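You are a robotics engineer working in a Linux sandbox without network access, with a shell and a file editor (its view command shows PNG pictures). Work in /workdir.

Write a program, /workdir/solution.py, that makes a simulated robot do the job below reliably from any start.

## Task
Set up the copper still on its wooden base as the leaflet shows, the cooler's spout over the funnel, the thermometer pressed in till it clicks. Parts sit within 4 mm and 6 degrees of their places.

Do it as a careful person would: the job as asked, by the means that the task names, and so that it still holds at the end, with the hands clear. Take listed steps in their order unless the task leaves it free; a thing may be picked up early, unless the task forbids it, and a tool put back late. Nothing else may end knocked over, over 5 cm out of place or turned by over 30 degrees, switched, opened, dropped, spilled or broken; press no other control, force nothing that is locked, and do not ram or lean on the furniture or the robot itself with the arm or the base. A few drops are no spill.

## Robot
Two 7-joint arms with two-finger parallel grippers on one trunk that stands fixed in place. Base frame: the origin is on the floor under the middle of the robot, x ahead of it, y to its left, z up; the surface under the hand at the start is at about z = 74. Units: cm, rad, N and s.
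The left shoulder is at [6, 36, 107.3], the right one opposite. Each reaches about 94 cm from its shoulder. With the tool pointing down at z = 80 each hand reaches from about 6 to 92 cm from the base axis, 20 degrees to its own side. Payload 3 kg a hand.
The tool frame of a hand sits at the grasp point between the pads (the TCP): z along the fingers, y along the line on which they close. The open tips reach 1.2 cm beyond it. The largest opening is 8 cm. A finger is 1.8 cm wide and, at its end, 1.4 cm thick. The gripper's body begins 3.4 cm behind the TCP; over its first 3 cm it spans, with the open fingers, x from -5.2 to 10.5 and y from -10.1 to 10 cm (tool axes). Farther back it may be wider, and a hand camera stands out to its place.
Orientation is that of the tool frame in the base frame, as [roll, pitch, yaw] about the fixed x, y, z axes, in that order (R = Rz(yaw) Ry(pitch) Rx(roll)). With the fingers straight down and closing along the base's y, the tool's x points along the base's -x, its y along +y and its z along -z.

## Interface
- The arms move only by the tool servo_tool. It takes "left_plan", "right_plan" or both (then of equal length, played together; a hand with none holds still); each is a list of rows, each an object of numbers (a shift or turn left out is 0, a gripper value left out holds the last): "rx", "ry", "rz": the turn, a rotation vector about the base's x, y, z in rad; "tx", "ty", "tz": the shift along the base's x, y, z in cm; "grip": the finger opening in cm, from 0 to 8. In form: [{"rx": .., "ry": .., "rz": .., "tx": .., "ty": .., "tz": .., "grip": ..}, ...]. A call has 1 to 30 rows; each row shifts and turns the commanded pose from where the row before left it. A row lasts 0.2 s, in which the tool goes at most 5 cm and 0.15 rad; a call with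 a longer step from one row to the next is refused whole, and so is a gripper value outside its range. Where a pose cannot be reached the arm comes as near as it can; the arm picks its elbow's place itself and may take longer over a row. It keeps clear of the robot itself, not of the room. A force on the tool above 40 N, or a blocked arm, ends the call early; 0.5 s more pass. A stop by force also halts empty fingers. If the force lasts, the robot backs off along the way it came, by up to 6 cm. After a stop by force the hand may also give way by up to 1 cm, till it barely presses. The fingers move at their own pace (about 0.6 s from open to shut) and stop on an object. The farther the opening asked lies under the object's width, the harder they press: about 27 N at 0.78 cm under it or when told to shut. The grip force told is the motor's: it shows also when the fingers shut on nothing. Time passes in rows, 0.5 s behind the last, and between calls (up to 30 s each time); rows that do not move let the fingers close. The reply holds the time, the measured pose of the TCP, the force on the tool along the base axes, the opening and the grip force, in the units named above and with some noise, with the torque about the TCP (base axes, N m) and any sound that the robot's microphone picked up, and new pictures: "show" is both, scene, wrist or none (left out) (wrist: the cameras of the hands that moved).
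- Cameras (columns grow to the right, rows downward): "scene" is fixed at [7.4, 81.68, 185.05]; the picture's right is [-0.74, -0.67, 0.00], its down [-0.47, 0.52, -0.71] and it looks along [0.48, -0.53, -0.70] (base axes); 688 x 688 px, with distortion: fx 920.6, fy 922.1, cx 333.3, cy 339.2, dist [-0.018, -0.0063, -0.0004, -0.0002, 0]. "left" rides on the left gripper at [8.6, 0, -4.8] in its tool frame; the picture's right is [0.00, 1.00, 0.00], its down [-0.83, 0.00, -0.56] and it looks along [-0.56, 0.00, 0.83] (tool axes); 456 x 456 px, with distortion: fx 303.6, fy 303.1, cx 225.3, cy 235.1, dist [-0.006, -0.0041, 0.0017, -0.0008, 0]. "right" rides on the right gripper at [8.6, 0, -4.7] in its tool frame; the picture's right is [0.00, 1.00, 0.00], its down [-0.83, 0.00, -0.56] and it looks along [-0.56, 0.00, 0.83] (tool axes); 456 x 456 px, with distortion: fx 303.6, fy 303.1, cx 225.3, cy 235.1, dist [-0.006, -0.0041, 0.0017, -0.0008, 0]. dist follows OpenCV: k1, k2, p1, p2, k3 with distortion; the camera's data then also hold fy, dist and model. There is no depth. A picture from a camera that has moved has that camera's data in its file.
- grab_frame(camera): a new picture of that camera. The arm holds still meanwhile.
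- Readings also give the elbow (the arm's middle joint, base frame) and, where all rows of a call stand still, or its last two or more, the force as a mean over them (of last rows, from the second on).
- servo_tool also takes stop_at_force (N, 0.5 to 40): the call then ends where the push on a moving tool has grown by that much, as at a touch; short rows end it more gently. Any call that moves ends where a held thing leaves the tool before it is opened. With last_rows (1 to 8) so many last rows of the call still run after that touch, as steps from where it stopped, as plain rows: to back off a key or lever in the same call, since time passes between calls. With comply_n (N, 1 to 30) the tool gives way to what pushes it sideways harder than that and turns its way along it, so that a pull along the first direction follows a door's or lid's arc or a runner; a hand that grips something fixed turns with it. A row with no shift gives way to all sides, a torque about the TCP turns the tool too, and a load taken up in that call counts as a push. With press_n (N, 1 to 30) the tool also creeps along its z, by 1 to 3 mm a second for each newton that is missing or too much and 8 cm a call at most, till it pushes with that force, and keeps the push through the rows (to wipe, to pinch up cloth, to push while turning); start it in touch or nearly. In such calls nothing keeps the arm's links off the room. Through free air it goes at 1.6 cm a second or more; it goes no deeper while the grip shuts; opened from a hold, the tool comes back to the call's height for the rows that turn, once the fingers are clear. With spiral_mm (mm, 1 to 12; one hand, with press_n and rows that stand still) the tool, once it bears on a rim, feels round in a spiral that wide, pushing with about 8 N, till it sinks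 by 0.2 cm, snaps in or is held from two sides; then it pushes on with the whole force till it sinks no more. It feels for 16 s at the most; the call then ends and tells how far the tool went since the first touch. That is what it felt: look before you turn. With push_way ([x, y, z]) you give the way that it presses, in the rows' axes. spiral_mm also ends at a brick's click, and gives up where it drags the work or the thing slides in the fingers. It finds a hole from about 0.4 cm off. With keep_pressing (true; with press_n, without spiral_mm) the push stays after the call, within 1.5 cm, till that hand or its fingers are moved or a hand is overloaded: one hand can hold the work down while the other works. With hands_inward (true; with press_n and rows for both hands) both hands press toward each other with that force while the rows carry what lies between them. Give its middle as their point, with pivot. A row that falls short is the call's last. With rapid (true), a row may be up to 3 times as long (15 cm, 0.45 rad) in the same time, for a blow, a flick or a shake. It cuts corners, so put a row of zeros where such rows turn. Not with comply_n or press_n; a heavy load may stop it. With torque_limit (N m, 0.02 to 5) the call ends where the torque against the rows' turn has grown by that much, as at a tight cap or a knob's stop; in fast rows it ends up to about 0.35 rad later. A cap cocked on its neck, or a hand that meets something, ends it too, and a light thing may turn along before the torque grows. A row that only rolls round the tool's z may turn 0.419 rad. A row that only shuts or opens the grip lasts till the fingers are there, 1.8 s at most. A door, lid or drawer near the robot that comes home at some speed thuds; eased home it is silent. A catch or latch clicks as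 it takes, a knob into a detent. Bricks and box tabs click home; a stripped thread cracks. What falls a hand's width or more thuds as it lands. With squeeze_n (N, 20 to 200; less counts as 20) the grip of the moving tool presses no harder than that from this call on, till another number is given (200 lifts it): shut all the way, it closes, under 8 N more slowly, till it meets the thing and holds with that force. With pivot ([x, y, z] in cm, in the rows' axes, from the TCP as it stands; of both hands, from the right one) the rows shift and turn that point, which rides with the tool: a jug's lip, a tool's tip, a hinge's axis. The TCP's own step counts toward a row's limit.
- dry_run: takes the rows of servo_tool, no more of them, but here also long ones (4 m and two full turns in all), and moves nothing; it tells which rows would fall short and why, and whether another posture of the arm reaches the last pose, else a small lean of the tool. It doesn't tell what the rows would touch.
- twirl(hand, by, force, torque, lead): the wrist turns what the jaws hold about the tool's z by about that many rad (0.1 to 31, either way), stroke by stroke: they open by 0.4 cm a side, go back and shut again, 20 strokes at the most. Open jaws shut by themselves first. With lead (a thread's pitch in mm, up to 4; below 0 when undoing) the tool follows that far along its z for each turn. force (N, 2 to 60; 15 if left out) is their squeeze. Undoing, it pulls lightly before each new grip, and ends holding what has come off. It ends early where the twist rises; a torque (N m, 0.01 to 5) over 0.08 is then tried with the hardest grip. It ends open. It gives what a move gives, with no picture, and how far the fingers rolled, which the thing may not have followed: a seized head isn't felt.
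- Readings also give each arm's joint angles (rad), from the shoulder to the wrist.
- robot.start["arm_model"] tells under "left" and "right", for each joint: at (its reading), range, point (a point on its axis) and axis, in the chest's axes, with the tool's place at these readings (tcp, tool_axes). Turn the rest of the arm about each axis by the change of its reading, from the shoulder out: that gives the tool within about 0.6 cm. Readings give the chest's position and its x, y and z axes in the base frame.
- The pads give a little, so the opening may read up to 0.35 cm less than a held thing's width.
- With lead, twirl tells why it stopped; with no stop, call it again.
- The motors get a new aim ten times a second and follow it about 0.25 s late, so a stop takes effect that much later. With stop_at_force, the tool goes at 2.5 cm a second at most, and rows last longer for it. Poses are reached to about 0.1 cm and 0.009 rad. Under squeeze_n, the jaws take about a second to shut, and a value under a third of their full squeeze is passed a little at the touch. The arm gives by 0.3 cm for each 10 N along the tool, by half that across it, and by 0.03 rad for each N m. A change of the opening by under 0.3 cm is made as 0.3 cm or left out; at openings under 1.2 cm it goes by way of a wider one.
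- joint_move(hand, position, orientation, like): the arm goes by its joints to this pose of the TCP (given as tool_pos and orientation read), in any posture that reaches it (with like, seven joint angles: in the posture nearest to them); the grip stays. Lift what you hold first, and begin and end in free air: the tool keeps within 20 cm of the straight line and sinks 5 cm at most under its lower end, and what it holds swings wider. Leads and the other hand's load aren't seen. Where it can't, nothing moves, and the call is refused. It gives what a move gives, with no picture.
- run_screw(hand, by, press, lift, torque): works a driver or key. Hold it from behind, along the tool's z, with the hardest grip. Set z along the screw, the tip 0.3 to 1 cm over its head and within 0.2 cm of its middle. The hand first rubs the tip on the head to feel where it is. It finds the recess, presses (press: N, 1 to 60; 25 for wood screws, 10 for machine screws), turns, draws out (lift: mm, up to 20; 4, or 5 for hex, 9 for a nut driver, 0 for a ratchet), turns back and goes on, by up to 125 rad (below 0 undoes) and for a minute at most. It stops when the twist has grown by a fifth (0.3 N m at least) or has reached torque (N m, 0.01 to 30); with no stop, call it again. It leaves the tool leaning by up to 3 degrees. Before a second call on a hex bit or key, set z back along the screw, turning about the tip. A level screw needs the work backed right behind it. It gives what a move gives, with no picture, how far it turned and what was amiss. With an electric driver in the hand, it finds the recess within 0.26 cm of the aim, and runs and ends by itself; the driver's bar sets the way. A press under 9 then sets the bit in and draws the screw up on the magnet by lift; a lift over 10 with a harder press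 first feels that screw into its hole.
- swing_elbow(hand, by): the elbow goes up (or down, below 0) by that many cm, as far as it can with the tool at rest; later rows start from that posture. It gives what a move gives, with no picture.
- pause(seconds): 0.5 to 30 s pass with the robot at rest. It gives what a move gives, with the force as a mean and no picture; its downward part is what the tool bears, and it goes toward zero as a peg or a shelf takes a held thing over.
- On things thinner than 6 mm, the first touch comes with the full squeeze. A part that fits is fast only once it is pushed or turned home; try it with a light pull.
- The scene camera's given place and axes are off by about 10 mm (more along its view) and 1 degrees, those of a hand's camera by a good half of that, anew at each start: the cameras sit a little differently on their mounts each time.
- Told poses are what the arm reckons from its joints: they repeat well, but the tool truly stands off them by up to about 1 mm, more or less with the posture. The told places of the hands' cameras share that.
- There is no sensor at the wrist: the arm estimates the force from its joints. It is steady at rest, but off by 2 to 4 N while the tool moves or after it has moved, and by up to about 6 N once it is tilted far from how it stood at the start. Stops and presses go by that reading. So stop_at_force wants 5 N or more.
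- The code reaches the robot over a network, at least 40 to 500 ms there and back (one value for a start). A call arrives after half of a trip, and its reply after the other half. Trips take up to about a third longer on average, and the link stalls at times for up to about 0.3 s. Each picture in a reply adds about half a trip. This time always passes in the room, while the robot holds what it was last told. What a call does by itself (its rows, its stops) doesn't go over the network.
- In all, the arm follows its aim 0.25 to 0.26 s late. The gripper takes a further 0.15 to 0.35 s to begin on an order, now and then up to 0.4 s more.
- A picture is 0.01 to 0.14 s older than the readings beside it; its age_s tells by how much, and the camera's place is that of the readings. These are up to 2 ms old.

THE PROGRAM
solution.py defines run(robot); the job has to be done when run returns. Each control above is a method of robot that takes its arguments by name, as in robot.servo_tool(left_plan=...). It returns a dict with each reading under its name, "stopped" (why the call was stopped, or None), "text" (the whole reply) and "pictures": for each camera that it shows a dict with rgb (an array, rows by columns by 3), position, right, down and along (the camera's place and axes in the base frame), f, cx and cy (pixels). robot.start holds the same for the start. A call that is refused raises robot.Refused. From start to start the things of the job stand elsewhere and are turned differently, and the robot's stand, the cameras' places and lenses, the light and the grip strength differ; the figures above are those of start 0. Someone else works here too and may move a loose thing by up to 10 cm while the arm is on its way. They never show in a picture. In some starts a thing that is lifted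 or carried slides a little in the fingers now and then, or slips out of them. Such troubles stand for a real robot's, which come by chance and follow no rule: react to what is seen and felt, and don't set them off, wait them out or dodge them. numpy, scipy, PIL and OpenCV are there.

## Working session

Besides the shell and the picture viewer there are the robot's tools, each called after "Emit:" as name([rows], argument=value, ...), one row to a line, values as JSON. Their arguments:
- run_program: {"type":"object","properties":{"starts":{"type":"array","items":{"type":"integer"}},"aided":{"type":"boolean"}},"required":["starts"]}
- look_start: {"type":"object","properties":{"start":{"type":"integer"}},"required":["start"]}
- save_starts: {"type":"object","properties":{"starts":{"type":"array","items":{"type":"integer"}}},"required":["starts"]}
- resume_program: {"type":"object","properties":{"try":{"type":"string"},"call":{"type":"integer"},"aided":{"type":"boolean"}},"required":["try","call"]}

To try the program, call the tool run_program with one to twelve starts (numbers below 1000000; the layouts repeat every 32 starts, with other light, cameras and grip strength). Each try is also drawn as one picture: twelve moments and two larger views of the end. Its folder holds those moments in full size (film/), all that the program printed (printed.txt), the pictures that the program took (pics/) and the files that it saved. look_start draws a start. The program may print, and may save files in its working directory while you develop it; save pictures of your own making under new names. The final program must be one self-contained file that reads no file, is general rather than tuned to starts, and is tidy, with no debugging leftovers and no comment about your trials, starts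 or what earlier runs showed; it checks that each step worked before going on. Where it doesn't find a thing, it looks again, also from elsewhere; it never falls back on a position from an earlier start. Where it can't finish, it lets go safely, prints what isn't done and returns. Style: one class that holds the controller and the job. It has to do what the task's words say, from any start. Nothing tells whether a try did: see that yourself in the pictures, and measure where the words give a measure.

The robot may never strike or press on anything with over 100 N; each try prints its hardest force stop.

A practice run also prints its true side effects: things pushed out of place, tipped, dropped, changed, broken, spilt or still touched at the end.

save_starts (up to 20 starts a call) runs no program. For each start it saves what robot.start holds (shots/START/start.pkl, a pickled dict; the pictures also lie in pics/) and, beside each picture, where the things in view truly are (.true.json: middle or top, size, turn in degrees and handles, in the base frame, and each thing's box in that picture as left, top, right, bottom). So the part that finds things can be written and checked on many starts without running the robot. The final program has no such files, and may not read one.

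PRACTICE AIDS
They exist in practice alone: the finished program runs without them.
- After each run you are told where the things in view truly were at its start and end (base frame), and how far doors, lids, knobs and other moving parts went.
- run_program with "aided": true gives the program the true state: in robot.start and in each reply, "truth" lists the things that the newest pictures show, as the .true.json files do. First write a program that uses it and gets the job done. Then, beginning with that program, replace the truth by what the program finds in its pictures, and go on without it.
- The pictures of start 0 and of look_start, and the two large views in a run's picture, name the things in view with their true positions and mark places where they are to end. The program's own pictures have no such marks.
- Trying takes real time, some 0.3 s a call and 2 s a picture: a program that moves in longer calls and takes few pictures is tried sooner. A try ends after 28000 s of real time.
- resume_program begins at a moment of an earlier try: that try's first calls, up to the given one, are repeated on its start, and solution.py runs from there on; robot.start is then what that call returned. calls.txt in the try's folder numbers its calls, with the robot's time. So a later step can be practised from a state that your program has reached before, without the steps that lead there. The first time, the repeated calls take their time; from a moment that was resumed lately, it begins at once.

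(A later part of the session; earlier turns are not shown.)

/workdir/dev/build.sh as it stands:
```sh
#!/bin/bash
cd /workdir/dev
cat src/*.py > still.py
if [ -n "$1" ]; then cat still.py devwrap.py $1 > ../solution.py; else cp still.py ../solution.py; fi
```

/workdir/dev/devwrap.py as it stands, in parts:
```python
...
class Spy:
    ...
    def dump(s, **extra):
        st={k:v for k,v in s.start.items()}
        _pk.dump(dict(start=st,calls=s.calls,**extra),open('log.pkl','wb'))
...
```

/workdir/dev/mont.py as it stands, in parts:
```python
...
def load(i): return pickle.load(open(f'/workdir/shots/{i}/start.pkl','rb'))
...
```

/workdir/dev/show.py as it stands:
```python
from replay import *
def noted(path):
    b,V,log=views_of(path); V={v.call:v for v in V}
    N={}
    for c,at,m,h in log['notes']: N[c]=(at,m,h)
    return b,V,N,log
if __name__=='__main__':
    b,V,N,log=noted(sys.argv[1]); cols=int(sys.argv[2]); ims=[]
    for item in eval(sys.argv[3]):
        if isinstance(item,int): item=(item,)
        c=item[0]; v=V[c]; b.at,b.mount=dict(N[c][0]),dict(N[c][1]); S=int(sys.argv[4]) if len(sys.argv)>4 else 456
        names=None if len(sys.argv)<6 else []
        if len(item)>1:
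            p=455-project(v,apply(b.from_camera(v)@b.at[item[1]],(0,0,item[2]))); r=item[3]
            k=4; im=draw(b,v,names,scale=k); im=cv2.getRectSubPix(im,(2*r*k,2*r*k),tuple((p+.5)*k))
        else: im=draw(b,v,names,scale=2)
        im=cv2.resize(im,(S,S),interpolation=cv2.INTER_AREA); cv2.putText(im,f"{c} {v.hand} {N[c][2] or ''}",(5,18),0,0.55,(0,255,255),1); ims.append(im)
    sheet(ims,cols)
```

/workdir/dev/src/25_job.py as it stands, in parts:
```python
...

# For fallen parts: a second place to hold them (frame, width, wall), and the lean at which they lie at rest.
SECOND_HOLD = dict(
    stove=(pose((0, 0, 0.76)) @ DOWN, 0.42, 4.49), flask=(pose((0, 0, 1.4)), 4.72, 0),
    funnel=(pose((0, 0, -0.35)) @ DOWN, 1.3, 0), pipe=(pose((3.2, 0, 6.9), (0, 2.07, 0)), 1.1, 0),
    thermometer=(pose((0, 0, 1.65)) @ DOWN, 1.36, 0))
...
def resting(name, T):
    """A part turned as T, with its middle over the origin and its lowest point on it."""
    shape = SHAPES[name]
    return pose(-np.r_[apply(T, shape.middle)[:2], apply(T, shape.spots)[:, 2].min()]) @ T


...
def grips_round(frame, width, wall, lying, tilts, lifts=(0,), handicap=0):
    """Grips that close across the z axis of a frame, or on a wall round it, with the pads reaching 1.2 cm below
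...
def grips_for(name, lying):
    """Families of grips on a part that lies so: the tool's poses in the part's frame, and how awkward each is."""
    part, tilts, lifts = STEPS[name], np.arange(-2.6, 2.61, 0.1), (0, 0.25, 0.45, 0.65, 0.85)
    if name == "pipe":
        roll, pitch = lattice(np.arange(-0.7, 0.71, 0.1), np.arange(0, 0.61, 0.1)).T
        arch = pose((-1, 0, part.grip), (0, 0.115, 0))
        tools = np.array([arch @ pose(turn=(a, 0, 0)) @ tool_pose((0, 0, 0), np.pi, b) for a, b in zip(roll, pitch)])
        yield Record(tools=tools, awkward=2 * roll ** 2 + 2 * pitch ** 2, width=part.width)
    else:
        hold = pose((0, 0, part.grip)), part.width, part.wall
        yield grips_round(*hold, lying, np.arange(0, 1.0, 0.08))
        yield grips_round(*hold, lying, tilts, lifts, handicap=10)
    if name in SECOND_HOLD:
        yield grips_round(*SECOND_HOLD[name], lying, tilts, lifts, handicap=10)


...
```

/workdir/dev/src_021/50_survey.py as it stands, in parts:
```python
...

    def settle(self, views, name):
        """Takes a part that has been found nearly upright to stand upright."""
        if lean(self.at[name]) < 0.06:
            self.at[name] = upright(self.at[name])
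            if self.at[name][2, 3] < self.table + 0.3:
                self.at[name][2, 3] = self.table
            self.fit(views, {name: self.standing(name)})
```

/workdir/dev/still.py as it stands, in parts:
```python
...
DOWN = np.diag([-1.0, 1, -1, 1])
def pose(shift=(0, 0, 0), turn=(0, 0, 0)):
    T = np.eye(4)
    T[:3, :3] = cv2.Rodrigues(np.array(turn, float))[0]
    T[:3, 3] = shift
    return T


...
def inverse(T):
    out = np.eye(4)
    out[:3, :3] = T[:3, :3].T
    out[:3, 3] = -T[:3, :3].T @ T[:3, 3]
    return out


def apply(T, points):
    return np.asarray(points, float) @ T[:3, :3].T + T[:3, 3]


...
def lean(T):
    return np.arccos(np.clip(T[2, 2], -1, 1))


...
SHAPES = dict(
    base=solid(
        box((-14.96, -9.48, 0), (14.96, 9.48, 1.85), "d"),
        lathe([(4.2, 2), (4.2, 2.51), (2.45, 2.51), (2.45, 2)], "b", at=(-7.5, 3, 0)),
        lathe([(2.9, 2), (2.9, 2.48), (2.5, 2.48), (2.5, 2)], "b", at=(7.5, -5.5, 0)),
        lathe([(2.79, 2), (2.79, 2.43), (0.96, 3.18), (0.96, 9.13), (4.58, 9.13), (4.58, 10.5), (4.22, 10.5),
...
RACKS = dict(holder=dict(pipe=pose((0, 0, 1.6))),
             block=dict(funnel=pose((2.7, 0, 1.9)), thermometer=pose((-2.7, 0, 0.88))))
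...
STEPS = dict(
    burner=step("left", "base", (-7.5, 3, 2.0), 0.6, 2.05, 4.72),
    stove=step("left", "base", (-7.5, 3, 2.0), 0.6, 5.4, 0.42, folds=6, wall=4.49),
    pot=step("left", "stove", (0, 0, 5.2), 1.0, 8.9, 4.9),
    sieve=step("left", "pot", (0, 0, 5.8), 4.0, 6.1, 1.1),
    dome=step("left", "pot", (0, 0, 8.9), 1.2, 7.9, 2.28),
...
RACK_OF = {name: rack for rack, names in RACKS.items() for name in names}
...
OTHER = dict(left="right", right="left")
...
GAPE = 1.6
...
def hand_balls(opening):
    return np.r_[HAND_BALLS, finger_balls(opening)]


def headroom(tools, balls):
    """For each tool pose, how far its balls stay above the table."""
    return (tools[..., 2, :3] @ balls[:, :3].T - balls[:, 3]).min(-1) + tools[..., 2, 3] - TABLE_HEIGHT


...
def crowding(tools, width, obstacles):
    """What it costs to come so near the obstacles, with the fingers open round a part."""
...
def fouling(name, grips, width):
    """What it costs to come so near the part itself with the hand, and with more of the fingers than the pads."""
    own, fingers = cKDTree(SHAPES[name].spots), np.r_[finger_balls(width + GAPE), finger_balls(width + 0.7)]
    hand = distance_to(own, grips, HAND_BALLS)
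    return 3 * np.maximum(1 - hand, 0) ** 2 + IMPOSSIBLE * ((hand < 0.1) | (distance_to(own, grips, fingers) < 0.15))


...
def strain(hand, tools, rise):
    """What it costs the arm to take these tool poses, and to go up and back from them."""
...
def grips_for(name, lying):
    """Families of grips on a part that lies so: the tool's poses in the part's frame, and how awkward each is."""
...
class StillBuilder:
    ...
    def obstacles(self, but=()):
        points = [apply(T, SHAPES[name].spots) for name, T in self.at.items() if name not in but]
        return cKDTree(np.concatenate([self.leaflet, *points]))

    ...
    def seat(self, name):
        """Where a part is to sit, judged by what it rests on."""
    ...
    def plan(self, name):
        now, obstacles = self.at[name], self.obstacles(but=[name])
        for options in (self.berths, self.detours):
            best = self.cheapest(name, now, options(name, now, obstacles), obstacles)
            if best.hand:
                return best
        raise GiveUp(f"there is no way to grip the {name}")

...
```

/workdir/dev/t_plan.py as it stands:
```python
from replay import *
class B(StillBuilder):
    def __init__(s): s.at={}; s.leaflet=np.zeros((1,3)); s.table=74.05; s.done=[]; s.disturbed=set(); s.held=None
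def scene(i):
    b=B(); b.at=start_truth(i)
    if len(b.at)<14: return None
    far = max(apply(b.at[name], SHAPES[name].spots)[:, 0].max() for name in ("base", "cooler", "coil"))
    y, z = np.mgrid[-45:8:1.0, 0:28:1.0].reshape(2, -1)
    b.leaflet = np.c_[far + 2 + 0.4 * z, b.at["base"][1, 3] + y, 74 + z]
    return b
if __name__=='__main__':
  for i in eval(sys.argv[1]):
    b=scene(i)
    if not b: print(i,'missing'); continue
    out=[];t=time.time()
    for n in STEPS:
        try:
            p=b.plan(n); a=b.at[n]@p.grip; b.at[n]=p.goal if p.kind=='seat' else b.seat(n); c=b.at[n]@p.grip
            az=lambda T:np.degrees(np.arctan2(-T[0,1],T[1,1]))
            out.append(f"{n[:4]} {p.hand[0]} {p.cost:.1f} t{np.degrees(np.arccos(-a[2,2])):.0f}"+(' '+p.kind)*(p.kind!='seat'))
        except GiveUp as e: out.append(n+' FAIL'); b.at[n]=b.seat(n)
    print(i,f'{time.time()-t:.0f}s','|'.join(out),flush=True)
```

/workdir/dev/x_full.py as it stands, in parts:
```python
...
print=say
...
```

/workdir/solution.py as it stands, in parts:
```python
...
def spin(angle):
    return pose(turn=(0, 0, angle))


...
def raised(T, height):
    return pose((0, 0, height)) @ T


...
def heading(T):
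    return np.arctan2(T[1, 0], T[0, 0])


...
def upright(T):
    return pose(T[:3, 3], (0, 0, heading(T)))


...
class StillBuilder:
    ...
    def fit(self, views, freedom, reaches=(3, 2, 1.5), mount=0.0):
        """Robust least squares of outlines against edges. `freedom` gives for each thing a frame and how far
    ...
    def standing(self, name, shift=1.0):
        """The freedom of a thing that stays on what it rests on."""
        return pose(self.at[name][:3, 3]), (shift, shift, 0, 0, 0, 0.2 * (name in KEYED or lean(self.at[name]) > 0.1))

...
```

```bash
cd /workdir/dev && ulimit -v 3000000; python3 show.py ../runs/023_start37 1 "[364]" 400 && cp o.png o1.png; python3 show.py ../runs/023_start39 1 "[299]" 400 && cp o.png o2.png; python3 show.py ../runs/023_start40 1 "[324]" 400 && cp o.png o3.png; python3 -c "
import cv2,numpy as np
cv2.imwrite('o.png',np.hstack([cv2.imread(f'o{i}.png') for i in (1,2,3)]))"
cat > t_state.py <<'EOF'
"""save the planner state at a call of a run: t_state.py RUN call name tag"""
from show import *
log=pickle.load(open(sys.argv[1]+'/log.pkl','rb')); c=int(sys.argv[2])
at=[a for k,a,m,h in log['notes'] if k==c][-1]; name=sys.argv[3]
far = max(apply(log['notes'][20][1][n], SHAPES[n].spots)[:, 0].max() for n in ("base", "cooler", "coil") if n in log['notes'][20][1])
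first=[a for k,a,m,h in log['notes'] if len(a)==14][0]
far = max(apply(first[n], SHAPES[n].spots)[:, 0].max() for n in ("base", "cooler", "coil"))
y, z = np.mgrid[-45:8:1.0, 0:28:1.0].reshape(2, -1)
pickle.dump((name,at,np.c_[far + 2 + 0.4 * z, at["base"][1, 3] + y, 74 + z]),open('st_%s.pkl'%sys.argv[4],'wb'))
EOF
cat > t_why3.py <<'EOF'
from t_plan import *
for tag in sys.argv[1:]:
    b=B(); n,b.at,b.leaflet=pickle.load(open('st_%s.pkl'%tag,'rb')); now=b.at[n]; ob=b.obstacles(but=[n]); print(tag,n,'leaflet x',b.leaflet[0,0].round())
    for fam,hand in product(grips_for(n,now),OTHER):
        T=now@fam.tools; a=strain(hand,T,5)<100; h=headroom(T,hand_balls(fam.width+GAPE))>.1
        f=fouling(n,fam.tools,fam.width)<100; c=np.zeros(len(T),bool); c[h]=crowding(T[h],fam.width,ob)<100
        if h.any(): print('  ',hand,fam.width,len(T),'head',h.sum(),'+foul',(h&f).sum(),'+arm',(h&f&a).sum(),'+crowd',(h&f&a&c).sum())
    try: p=b.plan(n); print('  plan',p.kind,p.hand,round(p.cost),p.width)
    except GiveUp as e: print('  ',e)
EOF
python3 t_state.py ../runs/023_start37 364 funnel f37; python3 t_state.py ../runs/023_start39 301 coil c39; python3 t_state.py ../runs/023_start40 324 pipe p40; python3 t_why3.py f37 c39 p40
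```

```text
f37 funnel leaflet x 94.0
   left 3.72 468 head 26 +foul 26 +arm 26 +crowd 0
   right 3.72 468 head 26 +foul 26 +arm 0 +crowd 0
   left 3.72 9540 head 480 +foul 480 +arm 353 +crowd 0
   right 3.72 9540 head 480 +foul 480 +arm 219 +crowd 0
   there is no way to grip the funnel
c39 coil leaflet x 95.0
   left 2.24 468 head 46 +foul 46 +arm 0 +crowd 0
   right 2.24 468 head 46 +foul 46 +arm 0 +crowd 0
   left 2.24 9540 head 1420 +foul 839 +arm 0 +crowd 0
   right 2.24 9540 head 1420 +foul 839 +arm 0 +crowd 0
   there is no way to grip the coil
p40 pipe leaflet x 91.0
   left 1.1 105 head 12 +foul 12 +arm 2 +crowd 0
   right 1.1 105 head 12 +foul 12 +arm 1 +crowd 0
   left 1.1 9540 head 1107 +foul 928 +arm 176 +crowd 0
   right 1.1 9540 head 1107 +foul 928 +arm 642 +crowd 4
   there is no way to grip the pipe
```

View /workdir/dev/o.png

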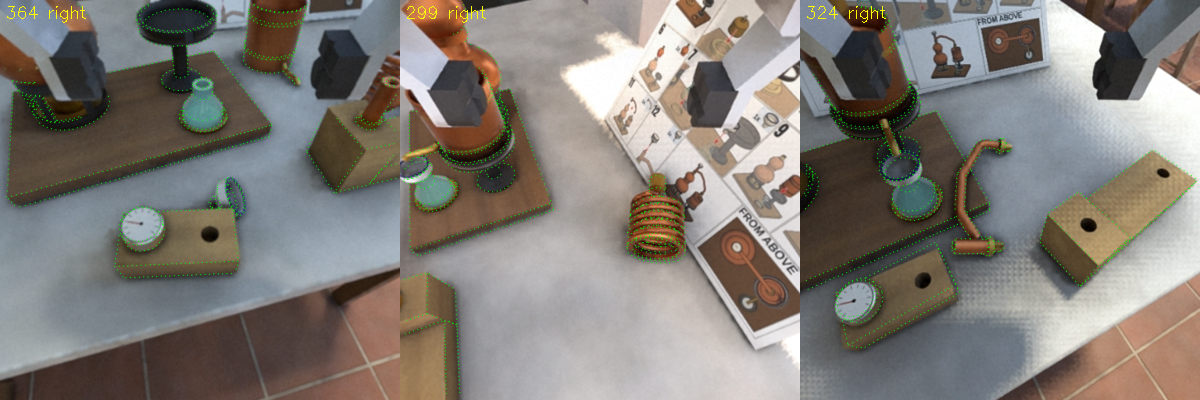

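```bash
cd /workdir/dev && cat > t_moved.py <<'EOF'
from t_plan import *
rng=np.random.default_rng(int(sys.argv[3]))
for n in sys.argv[1].split(','):
    out=[]
    for k in range(int(sys.argv[2])):
        sc=int(rng.integers(0,32)); b=scene(sc)
        if not b: continue
        for m in STEPS:
            if m==n: break
            b.at[m]=b.seat(m); b.done.append(m)
        mv=[n]+([RACK_OF[n]]+[x for x in RACKS[RACK_OF[n]] if x!=n and x not in b.done] if n in RACK_OF else [])
        ob=b.obstacles(but=mv)
        for _ in range(999):
            a=rng.uniform(0,6.3); d=rng.uniform(4,10); T=pose((d*np.cos(a),d*np.sin(a),0))
            P=np.concatenate([apply(T@b.at[m],SHAPES[m].spots) for m in mv])
            if P[:,0].min()>52 and cKDTree(ob.data[:,:2]).query(P[:,:2])[0].min()>1.0 and not (abs(apply(inverse(b.at['base']),P)[:,:2])<[15,9.5]).all(1).any(): break
        for m in mv: b.at[m]=T@b.at[m]
        try: p=b.plan(n); out.append(('' if p.kind=='seat' else 'T')+'%d'%p.cost)
        except GiveUp: out.append('X(%d:%d,%d)'%(sc,*b.at[n][:2,3]))
    print(n,' '.join(out),flush=True)
EOF
ulimit -v 3000000; timeout 570 python3 t_moved.py burner,stove,pot,sieve,dome,flask,funnel,cooler,coil,pipe,thermometer 24 0
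```

```text
burner 1 1 1 1 3 1 1 1 1 1 1 2 3 1 1 1 2 1 1 1 1 1 1 1
stove 0 0 0 0 0 0 0 0 0 0 0 0 0 0 0 0 0 0 0 0 0 0 0 0
pot 0 0 0 1 0 1 0 X(17:98,27) 0 0 X(20:97,20) 0 3 0 0 1 1 1 0 2 2 1 0 X(26:98,21)
sieve 0 0 0 0 0 0 0 0 0 0 0 0 0 0 0 0 0 0 0 0 0 0 0 0
dome 0 0 0 0 0 0 0 0 0 0 0 0 0 0 0 0 0 0 0 1 0 0 0 0
flask 0 0 0 0 0 0 0 0 0 0 0 0 0 0 0 0 0 0 0 0 0 0 0 0
funnel 0 1 1 1 1 1 1 0 1 3 1 2 1 1 1 1 1 1 1 0 1 1 1 1
cooler 0 0 0 0 0 0 0 0 0 0 0 0 0 0 0 0 0 0 0 0 0 0 0 0
coil 0 0 0 0 0 0 0 0 0 0 0 0 0 0 0 0 0 0 0 0 0 0 0 0
pipe 2 1 1 2 2 1 2 2 2 2 1 2 1 2 1 1 3 1 2 1 1 2 1 3
thermometer 1 0 0 0 1 0 0 0 0 0 0 0 0 0 0 0 0 0 1 0 1 0 0 0
```

```bash
cd /workdir/dev && cat > t_far.py <<'EOF'
from t_plan import *
for sc in (17,20):
  for x in (94,96,98,100,102,104):
    b=scene(sc); n='pot'
    for m in ('burner','stove'): b.at[m]=b.seat(m); b.done.append(m)
    now=b.at[n]=pose((x,27,74.05)); ob=b.obstacles(but=[n]); o=[]
    for fam in grips_for(n,now):
        T=now@fam.tools; a=strain('left',T,5)<100; h=headroom(T,hand_balls(fam.width+GAPE))>.1
        f=fouling(n,fam.tools,fam.width)<100; c=np.zeros(len(T),bool); c[h]=crowding(T[h],fam.width,ob)<100
        tl=np.degrees(np.arccos(-T[:,2,2]))
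        o+=['head',h.sum(),'+foul',(h&f).sum(),'maxtilt',tl[h&f].max().round(),'+arm',(h&f&a).sum(),'+crowd',(h&f&a&c).sum()]
    try: p=b.plan(n); o+=[p.kind,round(p.cost),np.degrees(lean(now@p.grip@DOWN)).round()]
    except GiveUp as e: pass
    print(sc,x,*o)
EOF
ulimit -v 3000000; python3 t_far.py; grep -h "confirm.*NO$" ../runs/0[12]*/dev.txt | grep -o "confirm [0-9]* [a-z]* \[[^]]*\]\|TRUE d\[[^]]*\]" | paste - - | awk '{$2="";print}' | tr '\n' ';' | cut -c1-1500
```

```text
17 94 head 468 +foul 468 maxtilt 55.0 +arm 42 +crowd 42 head 5220 +foul 4675 maxtilt 80.0 +arm 472 +crowd 450 seat 2 32.0
17 96 head 468 +foul 468 maxtilt 55.0 +arm 6 +crowd 6 head 5220 +foul 4675 maxtilt 80.0 +arm 183 +crowd 182 seat 3 50.0
17 98 head 468 +foul 468 maxtilt 55.0 +arm 0 +crowd 0 head 5220 +foul 4675 maxtilt 80.0 +arm 0 +crowd 0
17 100 head 468 +foul 468 maxtilt 55.0 +arm 0 +crowd 0 head 5220 +foul 4675 maxtilt 80.0 +arm 0 +crowd 0
17 102 head 468 +foul 468 maxtilt 55.0 +arm 0 +crowd 0 head 5220 +foul 4675 maxtilt 80.0 +arm 0 +crowd 0
17 104 head 468 +foul 468 maxtilt 55.0 +arm 0 +crowd 0 head 5220 +foul 4675 maxtilt 80.0 +arm 0 +crowd 0
20 94 head 468 +foul 468 maxtilt 55.0 +arm 42 +crowd 42 head 5220 +foul 4675 maxtilt 80.0 +arm 472 +crowd 434 seat 2 32.0
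20 96 head 468 +foul 468 maxtilt 55.0 +arm 6 +crowd 6 head 5220 +foul 4675 maxtilt 80.0 +arm 183 +crowd 181 seat 3 50.0
20 98 head 468 +foul 468 maxtilt 55.0 +arm 0 +crowd 0 head 5220 +foul 4675 maxtilt 80.0 +arm 0 +crowd 0
20 100 head 468 +foul 468 maxtilt 55.0 +arm 0 +crowd 0 head 5220 +foul 4675 maxtilt 80.0 +arm 0 +crowd 0
20 102 head 468 +foul 468 maxtilt 55.0 +arm 0 +crowd 0 head 5220 +foul 4675 maxtilt 80.0 +arm 0 +crowd 0
20 104 head 468 +foul 468 maxtilt 55.0 +arm 0 +crowd 0 head 5220 +foul 4675 maxtilt 80.0 +arm 0 +crowd 0
confirm  pipe [80.58 5.88 19.7 ] TRUE d[ 2.88 6.78 13.1 ];confirm  pot [80.8 12.82 7.2 ] TRUE d[ 9.2 -22.18 7.2 ];confirm  coil [ 85.76 -32.8 0. ] TRUE d[ 7.76 5. -0. ];confirm  flask [57.8 10.05 0. ] TRUE d[-1.8 -6.85 0.04];confirm  dome [80.5 11.35 16.1 ] TRUE d[ 6.9 -31.25 16.1 ];confirm  coil [81.84 -4.23 9.9 ] TRUE d[ 8.34 8.67 11.9 ];confirm  stove [70.92 28.11 0. ] TRUE d[ 6.42 -2.09 -0.02];confirm  stove [80.84 12.95 2. ] TRUE d[ 4.34 -13.65 1.98];confirm  coil [ 78.27 -32.25 0. ] TRUE d[ 4.97 4.85 -0. ];confirm  coil [ 76.85 -34.26 -0. ] TRUE d[ 5.55 4.44 -0.01];confirm  sieve [80.73 13.18 13.05] TRUE d[-20.27 -7.92 13.06];confirm  sieve [81.22 12.51 13.05] TRUE d[ 12.02 -37.49 14.05];confirm  sieve [66.05 48.05 0.05] TRUE d[-3.15 -1.95 1.05];confirm  sieve [68.18 48.87 0.05] TRUE d[-1.02 -1.13 1.05];confirm  sieve [68.2 48.88 0.05] TRUE d[-1. -1.12 1.05];confirm  sieve [65.72 48.28 0.05] TRUE d[-3.48 -1.72 1.05];confirm  burner [78.43 11.52 2.05] TRUE d[ 16.03 -15.08 2.08];confirm  cooler [ 87.05 -19.04 0.05] TRUE d[7.02 6.25 0.07];confirm  sieve [58.12 38.55 0.05] TRUE d[ 0.62 -0.05 0.05];confirm  cooler [ 85.28 -19.33 0.05] TRUE d[ 8.33 -1.01 0.07];confirm  pot [78.21 13.19 7.25] TRUE d[-14.69 -9.61 7.25];confirm  flask [59.18 5.36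 0.05] TRUE d[-0.22 -5.14 0.08];confirm  burner [57.32 22.11 0.05] TRUE d[-5.98 -6.89 0.08];confirm  burner [61.34 27.92 0.05] TRUE d[-0.26 6.92 0.08];confirm  flask [57.29 10.58 0.05] TRUE d[-1.71 3.08 0.08];
```

```bash
cd /workdir/runs && grep -A22 "== pipe" 020_start27/dev.txt | grep -v "inspect\|seat dome" | cut -c1-165 | sed -n 5,34p; echo; grep -A16 "== pipe" 023_start37/dev.txt | grep -v "inspect\|seat dome" | tail -12| cut -c1-165; grep -A40 "== therm" 023_start37/dev.txt | grep -v "inspect\|seat pipe" | tail -32 | cut -c1-150
```

```text
  LOST 727 w2.69 [ 77.59 -42.46   1.4 ] y-21.2 l28.8
  locate 734 pipe [ 75.96 -41.  ] 98s [ 76.28 -44.26   1.62] y-9.8 l96.9 e0.85 c0.64 n564 TRUE d[-0.07  0.04  0.07] tilt97
== pipe right table cost 63.9 w 1.1 lean 97>97 tool 1>2 [ 7.48 -0.59  3.15] call 746
  confirm 748 pipe [ 76.3  -44.29   1.62] y-9.7 l96.9 d [ 0.03 -0.03  0.  ] e0.76 c0.71 n178 TRUE d[-0.05  0.01  0.07] tilt97 
  confirm 751 pipe [ 76.32 -44.37   1.62] y-9.9 l96.9 d [ 0.01 -0.08  0.  ] e0.86 c0.65 n211 TRUE d[-0.02 -0.07  0.07] tilt97 
  track 753 w1.27 a0.55 n187 d [-0.1   1.13 -0.  ] [ 0.06  0.01 -8.22] TRUE d[ 0.09 -0.01  0.07] tilt97 l97
  track 756 w1.25 a0.35 n189 d [-0.04 -0.17 -0.06] [ 0.3  -0.02 -1.17] TRUE d[-0.25 -0.2   0.56] tilt96 l97
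  track 759 w1.25 a0.38 n190 d [-0.07 -0.18 -0.08] [-4.21  1.62  0.15] TRUE d[-0.31 -0.38  0.11] tilt97 l92
  lowered [-0.02 -0.12 -0.42]
  locate 764 pipe [ 79.97 -42.15] 97s [ 82.38 -37.73   1.57] y153.0 l96.3 e0.84 c0.62 n558 TRUE d[-0.07 -0.01  0.06] tilt97
== pipe right seat cost 22.7 w 1.1 lean 96>0 tool 33>63 [ 7.47 -0.8   3.45] call 770
  confirm 772 pipe [ 82.4  -37.73   1.57] y153.3 l96.3 d [ 0.02 -0.01  0.  ] e0.90 c0.73 n181 TRUE d[-0.04 -0.03  0.06] tilt97 
  confirm 775 pipe [ 82.4  -37.71   1.57] y153.6 l96.3 d [0.01 0.03 0.  ] e0.76 c0.72 n160 TRUE d[-0.01 -0.01  0.06] tilt97 
  track 777 w1.27 a0.55 n166 d [-0.12 -0.79 -0.  ] [ 0.01 -0.   -5.8 ] TRUE d[0.04 0.01 0.06] tilt97 l96
   [call 779] STOP stopped in row 3 (right hand): the held thing left the tool
  LOST 779 w0.00 [ 82.33 -31.74   8.93] y159.7 l93.1
  locate 784 pipe [ 80.79 -36.05] 71s [ 85.05 -35.8    1.59] y136.2 l96.8 e0.83 c0.64 n556 TRUE d[ 0.   -0.01  0.05] tilt97
== pipe right table cost 62.5 w 1.1 lean 97>97 tool 5>6 [ 7.47 -0.6   3.03] call 796
  confirm 798 pipe [ 85.04 -35.79   1.59] y136.1 l96.8 d [-0.01  0.01  0.  ] e0.92 c0.72 n177 TRUE d[-0.01  0.    0.05] tilt97 
  confirm 801 pipe [ 85.04 -35.83   1.59] y134.0 l96.8 d [ 0.   -0.04  0.  ] e0.60 c0.75 n210 TRUE d[-0.13  0.08  0.05] tilt97 
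  track 803 w1.25 a0.50 n156 d [-0.47 -0.91 -0.  ] [-0.03  0.01 -7.37] TRUE d[-0.08  0.12  0.05] tilt96 l97
  track 806 w1.25 a0.59 n155 d [ 0.    0.03 -0.01] [-0.03 -0.01  0.23] TRUE d[-0.11  0.03  0.06] tilt97 l97
  track 809 w1.25 a0.53 n155 d [ 0.    0.03 -0.05] [-1.55  0.62  0.3 ] TRUE d[-0.1   0.08 -0.12] tilt96 l95
  lowered [ 0.06  0.03 -0.32]
  locate 814 pipe [ 80.08 -37.5 ] 85s [ 82.37 -33.56   1.58] y150.7 l96.6 e0.83 c0.64 n562 TRUE d[-0.05  0.05  0.05] tilt97
== pipe right table cost 62.6 w 1.1 lean 97>97 tool 5>6 [ 7.47 -0.6   3.03] call 820
  confirm 822 pipe [ 82.36 -33.57   1.58] y150.6 l96.6 d [-0.01 -0.01  0.  ] e0.93 c0.73 n179 TRUE d[-0.07  0.04  0.05] tilt97 
  confirm 825 pipe [ 82.42 -33.44   1.58] y150.0 l96.6 d [0.06 0.13 0.  ] e0.64 c0.78 n211 TRUE d[-0.04  0.2   0.05] tilt97 
  track 827 w1.25 a0.63 n121 d [-0.23 -0.9   0.  ] [ 0.01 -0.01 -6.78] TRUE d[-0.06  0.13  0.05] tilt96 l97
  track 830 w1.25 a0.58 n121 TRUE d[-0.15  0.1   0.05] tilt97 l97

  track 509 w1.11 a0.67 n328 d [ 0.17 -0.04  0.06] [ 0.19  0.05 -0.47] TRUE d[-0.17  0.47  0.1 ] tilt92 l93
  track 514 w1.11 a0.44 n328 d [-0.04 -0.02 -0.01] [-0.2   0.14  0.25] TRUE d[ 0.01 -0.11  0.03] tilt1 l0
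  track 516 w1.11 a0.42 n328 TRUE d[-0.02 -0.13  0.03] tilt1 l0
   [call 518] STOP stopped in row 17 (left hand): touch
  track 519 w1.11 a0.49 n323 d [-0.02  0.03  0.02] [ 0.1  -0.07  0.24] TRUE d[ 0.03 -0.18  0.08] tilt0 l1
  lowered [-0.09 -0.04  0.03]
  confirm 523 pipe [81.6   3.97 19.75] y-82.8 l0.0 d [0.29 0.16 0.  ] e0.68 c0.59 n306 TRUE d[0.4  0.07 0.05] tilt0 
== thermometer left seat cost 1.0 w 3.31 lean 0>0 tool 18>18 [0.   0.   3.92] call 525
  confirm 527 thermometer [58.97  4.45  0.93] y-102.3 l0.0 d [0.14 0.16 0.  ] e0.79 c0.66 n116 TRUE d[0.17 0.25 0.05] tilt0 
  confirm 530 thermometer [59.1   4.17  0.93] y-102.3 l0.0 d [ 0.13 -0.28 -0.  ] e0.46 c0.43 n167 TRUE d[ 0.3  -0.03  0.04] tilt0 
  track 532 w3.28 a0.41 n95 d [0.1  0.07 0.  ] [ 0.02  0.01 -0.02] TRUE d[0.17 0.22 0.05] tilt0 l0
   [call 535] {'heard': 'thud'}
  track 566 w1.27 a0.73 n62 d [-0.01  0.18  0.  ] [ 0.   -0.02  3.43] TRUE d[0.12 0.39 0.14] tilt180 l180
  track 569 w1.27 a0.43 n62 d [ 0.02  0.01 -0.36] [-1.7   0.03 -0.09] TRUE d[-0.27  0.24 -0.52] tilt104 l103
  track 572 w1.27 a0.47 n62 d [-0.02 -0.01  0.36] [ 1.73 -0.02  0.12] TRUE d[-0.3   0.22 -0.17] tilt105 l106
  lowered [-0.01 -0.02 -0.08]
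  locate 577 thermometer [62. 30.] 2s [62.47 32.67  1.91] y-89.6 l89.7 e0.66 c0.71 n221 TRUE d[-0.08  0.25  0.22] tilt90
== thermometer left seat cost 4.2 w 3.31 lean 90>0 tool 39>50 [0.   0.   3.96] call 583
  confirm 585 thermometer [62.7  32.39  1.91] y-89.4 l89.7 d [ 0.23 -0.27 -0.  ] e0.62 c0.71 n93 TRUE d[ 0.15 -0.02  0.22] tilt90 
  confirm 588 thermometer [62.68 32.42  1.91] y-89.5 l89.7 d [-0.01  0.03 -0.  ] e0.62 c0.62 n239 TRUE d[0.13 0.   0.22] tilt90 
  track 590 w3.26 a0.78 n228 d [ 0.12  0.01 -0.  ] [-0.02  0.    0.08] TRUE d[ 0.18 -0.01  0.22] tilt90 l90
  track 593 w3.25 a0.38 n229 d [ 0.12 -0.02 -0.19] [-0.37 -1.68  0.02] TRUE d[-0.36  0.39  0.12] tilt1 l2
  track 595 w3.25 a0.35 n229 TRUE d[-0.35  0.35  0.17] tilt1 l0
   [call 597] STOP stopped in row 8 (left hand): touch
  track 598 w3.25 a0.35 n229 TRUE d[-0.35  0.36  0.12] tilt1 l0
   [call 600] STOP stopped in row 6 (left hand): touch
  track 601 w3.25 a0.36 n229 TRUE d[-0.33  0.37  0.12] tilt1 l0
   [call 602] STOP stopped in row 3 (left hand): it sank and bears again, or is held from two sides
   [call 602] {'the left tool went since the first touch': [-0.07, -0.52, -2.09]}
  track 603 w3.25 a0.30 n193 TRUE d[-0.3   0.36  0.14] tilt1 l0
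  lowered [-0.03 -0.55  0.07]
  track 615 w3.25 a0.38 n229 d [-0.01  0.01  0.03] [0.06 0.11 0.01] TRUE d[-0.28  0.36  0.11] tilt2 l0
  track 617 w3.25 a0.36 n229 TRUE d[-0.34  0.3   0.08] tilt2 l0
   [call 619] STOP stopped in row 8 (left hand): touch
  track 620 w3.25 a0.35 n229 TRUE d[-0.28  0.31  0.1 ] tilt2 l0
   [call 622] STOP stopped in row 5 (left hand): touch
  track 623 w3.25 a0.34 n229 TRUE d[-0.3   0.33  0.1 ] tilt2 l1
   [call 624] STOP stopped in row 3 (left hand): it sank and bears again, or is held from two sides
   [call 624] {'the left tool went since the first touch': [-0.28, 0.22, -1.45]}
  track 625 w3.25 a0.35 n199 TRUE d[-0.36  0.32  0.16] tilt2 l1
  lowered [-0.32  0.18  0.7 ]
   [call 630] {'heard': 'snap'}
  confirm 635 thermometer [80.89 11.35 26.85] y-13.8 l0.0 d [ 0.43 -0.14  0.  ] e0.66 c0.56 n96 TRUE d[0.59 0.05 0.07] tilt0 
cpu 754 MB 1126
```

```bash
cd /workdir/dev && python3 - <<'EOF'
def sub(f,a,b,n=1):
    s=open('src/'+f).read(); assert s.count(a)>=1,(f,a); open('src/'+f,'w').write(s.replace(a,b) if n==0 else s.replace(a,b,n))
s=open('src/25_job.py').read()
a=s.index('# For fallen parts: a second place'); b=s.index('LYING = ')
s=s[:a]+'''# For fallen parts: other places to hold them (frame, width, wall), best first, and the lean at which they lie.
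OTHER_HOLDS = dict(
    stove=[(pose((0, 0, 0.76)) @ DOWN, 0.42, 4.49)],
    sieve=[(pose((0, 0, 1.5)) @ DOWN, 4.24, 0)],
    dome=[(pose((0, 0, 0.1)) @ DOWN, 5.7, 0)],
    flask=[(pose((0, 0, 1.4)), 4.72, 0)],
    funnel=[(pose((0, 0, -0.35)) @ DOWN, 1.3, 0), (pose((0, 0, 3.35)), 0.5, 1.68)],
    coil=[(pose((0, 0, 1.2)) @ DOWN, 7.05, 0), (pose((0, 0, 0.8)) @ DOWN, 0.85, 3.12)],
    pipe=[(pose((3.2, 0, 6.9), (0, 2.07, 0)), 1.1, 0), (pose((-0.8, 0, 8.04), (0, 1.68, 0)), 1.1, 0),
          (pose((7.42, 0, 3.35), (0, -0.12, 0)), 1.25, 0)],
    thermometer=[(pose((0, 0, 1.65)) @ DOWN, 1.36, 0)])
'''+s[b:]
s=s.replace('''    if name in SECOND_HOLD:
        yield grips_round(*SECOND_HOLD[name], lying, tilts, lifts, handicap=10)
''','''    for rank, hold in enumerate(OTHER_HOLDS.get(name, ())):
        yield grips_round(*hold, lying, tilts, lifts, handicap=10 + 5 * rank)
''')
open('src/25_job.py','w').write(s)
s=open('src/50_survey.py').read()
a=s.index('    def settle(')
s=s[:a]+'''    def settle(self, views, name):
        """Takes a part that has been found nearly upright to be upright, and one near the table top to touch it."""
        if lean(self.at[name]) < 0.06:
            self.at[name] = upright(self.at[name])
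        height = apply(self.at[name], SHAPES[name].faces)[..., 2].min() - self.table
        if height < 0.3:
            self.at[name] = raised(self.at[name], -height)
        self.fit(views, {name: self.standing(name)})
'''
open('src/50_survey.py','w').write(s)
EOF
./build.sh; python3 lint.py ../solution.py
cat > t_fall2.py <<'EOF'
"""fallen poses that have rolled until they hit something"""
from t_plan import *
ATT=dict(burner=[1.57],stove=[1.57],pot=[2.1],sieve=[1.47],dome=[2.1],flask=[1.97],funnel=[.98],cooler=[1.57],coil=[1.57],pipe=[1.69],thermometer=[1.57,1.1])
def case(n,rng):
    tip=rng.choice(ATT[n]); sc=int(rng.integers(0,32)); b=None
    while not b: b=scene(sc); sc=(sc+1)%32
    for m in STEPS:
        if m==n: break
        b.at[m]=b.seat(m); b.done.append(m)
    a,c=b.at[n][:2,3],b.seat(n)[:2,3]; ob=b.obstacles(but=[n]); S=SHAPES[n].spots
    free=lambda T: ob.query(apply(T,S))[0].min()>.12 and not (abs(apply(inverse(b.at['base']),apply(T,S))[:,:2])<[14,8.5]).all(1).any()
    while True:
        p=a+(c-a)*rng.uniform(0,.8)+rng.normal(size=2)*3
        tw=rng.choice([-np.pi/2,np.pi/2]) if n=='pipe' else rng.uniform(0,6.3)
        T=pose([*p,74.05],(0,0,rng.uniform(-np.pi,np.pi)))@resting(n,pose(turn=(0,-tip,0))@spin(tw))
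        if p[0]>55 and free(T): break
    w=rng.uniform(0,6.3); st=pose((.2*np.cos(w),.2*np.sin(w),0))
    for _ in range(int(rng.uniform(0,60))):
        if not free(st@T) or not 55<apply(st@T,SHAPES[n].middle)[0]<92: break
        T=st@T
    b.at[n]=T; return b
if __name__=='__main__':
  for n in sys.argv[1].split(','):
    out=[]; t=time.time()
    for k in range(int(sys.argv[2])):
        b=case(n,np.random.default_rng([k,len(n)])); T=b.at[n]; seq='+-'[int(T[2,1]<0)]*(n=='pipe')
        for i in range(4):
            try: pl=b.plan(n)
            except GiveUp: seq+='X(%d,%d)'%(*apply(T,SHAPES[n].middle)[:2],); break
            seq+={'seat':'S','rack':'R','shove':'P'}.get(pl.kind,'U' if lean(pl.goal)<.6 else 'L')
            if pl.kind=='seat': break
            g=pl.goal
            if pl.kind=='table' and lean(g)<.6: g=pose([*g[:2,3],74.05],(0,0,heading(g)))
            b.at[n]=g
        out.append(seq)
    print(n,'%ds'%((time.time()-t)/len(out)),'ok %d/%d'%(sum(s[-1]=='S' for s in out),len(out)),' '.join(out),flush=True)
EOF
ulimit -v 3000000; python3 t_why3.py f37 c39 p40 | grep "plan\|no way"; (timeout 1500 python3 t_fall2.py burner,stove,pot,sieve,dome,flask 12 > a.txt &  timeout 1500 python3 t_fall2.py funnel,cooler,coil,pipe,thermometer 12 > b.txt; wait); cat a.txt b.txt
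```

```text
  plan seat right 17 0.5
  plan table right 40 7.05
  plan seat right 23 1.25
burner 6s ok 10/12 US US US US US X(65,30) US X(70,20) US US US US
stove 3s ok 12/12 US US US US US US US US LUS US US US
pot 8s ok 6/12 X(88,21) US US X(86,32) US X(87,27) X(95,21) X(87,23) X(81,21) US US US
sieve 1s ok 12/12 US US US US US US US US US US US US
dome 4s ok 12/12 US US LUS US US LUS LUS LUS US US US US
flask 2s ok 12/12 LUS US US US US US US LUS US US US US
funnel 2s ok 11/12 S S S S S S S X(63,-6) S S S S
cooler 5s ok 6/12 US US US US X(81,-16) X(82,-20) US X(85,-19) X(81,-17) X(83,-14) X(68,-18) US
coil 1s ok 12/12 US US US US US US US US US US US US
pipe 7s ok 3/12 +X(67,-22) +X(67,-19) +X(65,-17) +X(64,-32) -S +X(70,-17) +LRS -LS +X(68,-13) +X(61,-25) +X(64,-21) +X(67,-19)
thermometer 2s ok 9/12 S S X(63,-1) X(66,0) S S S S S S S X(66,2)
```

```bash
cd /workdir/dev && ./build.sh x_full.py; rm -rf src_023; cp -r src src_023
```

```text
(no output)
```

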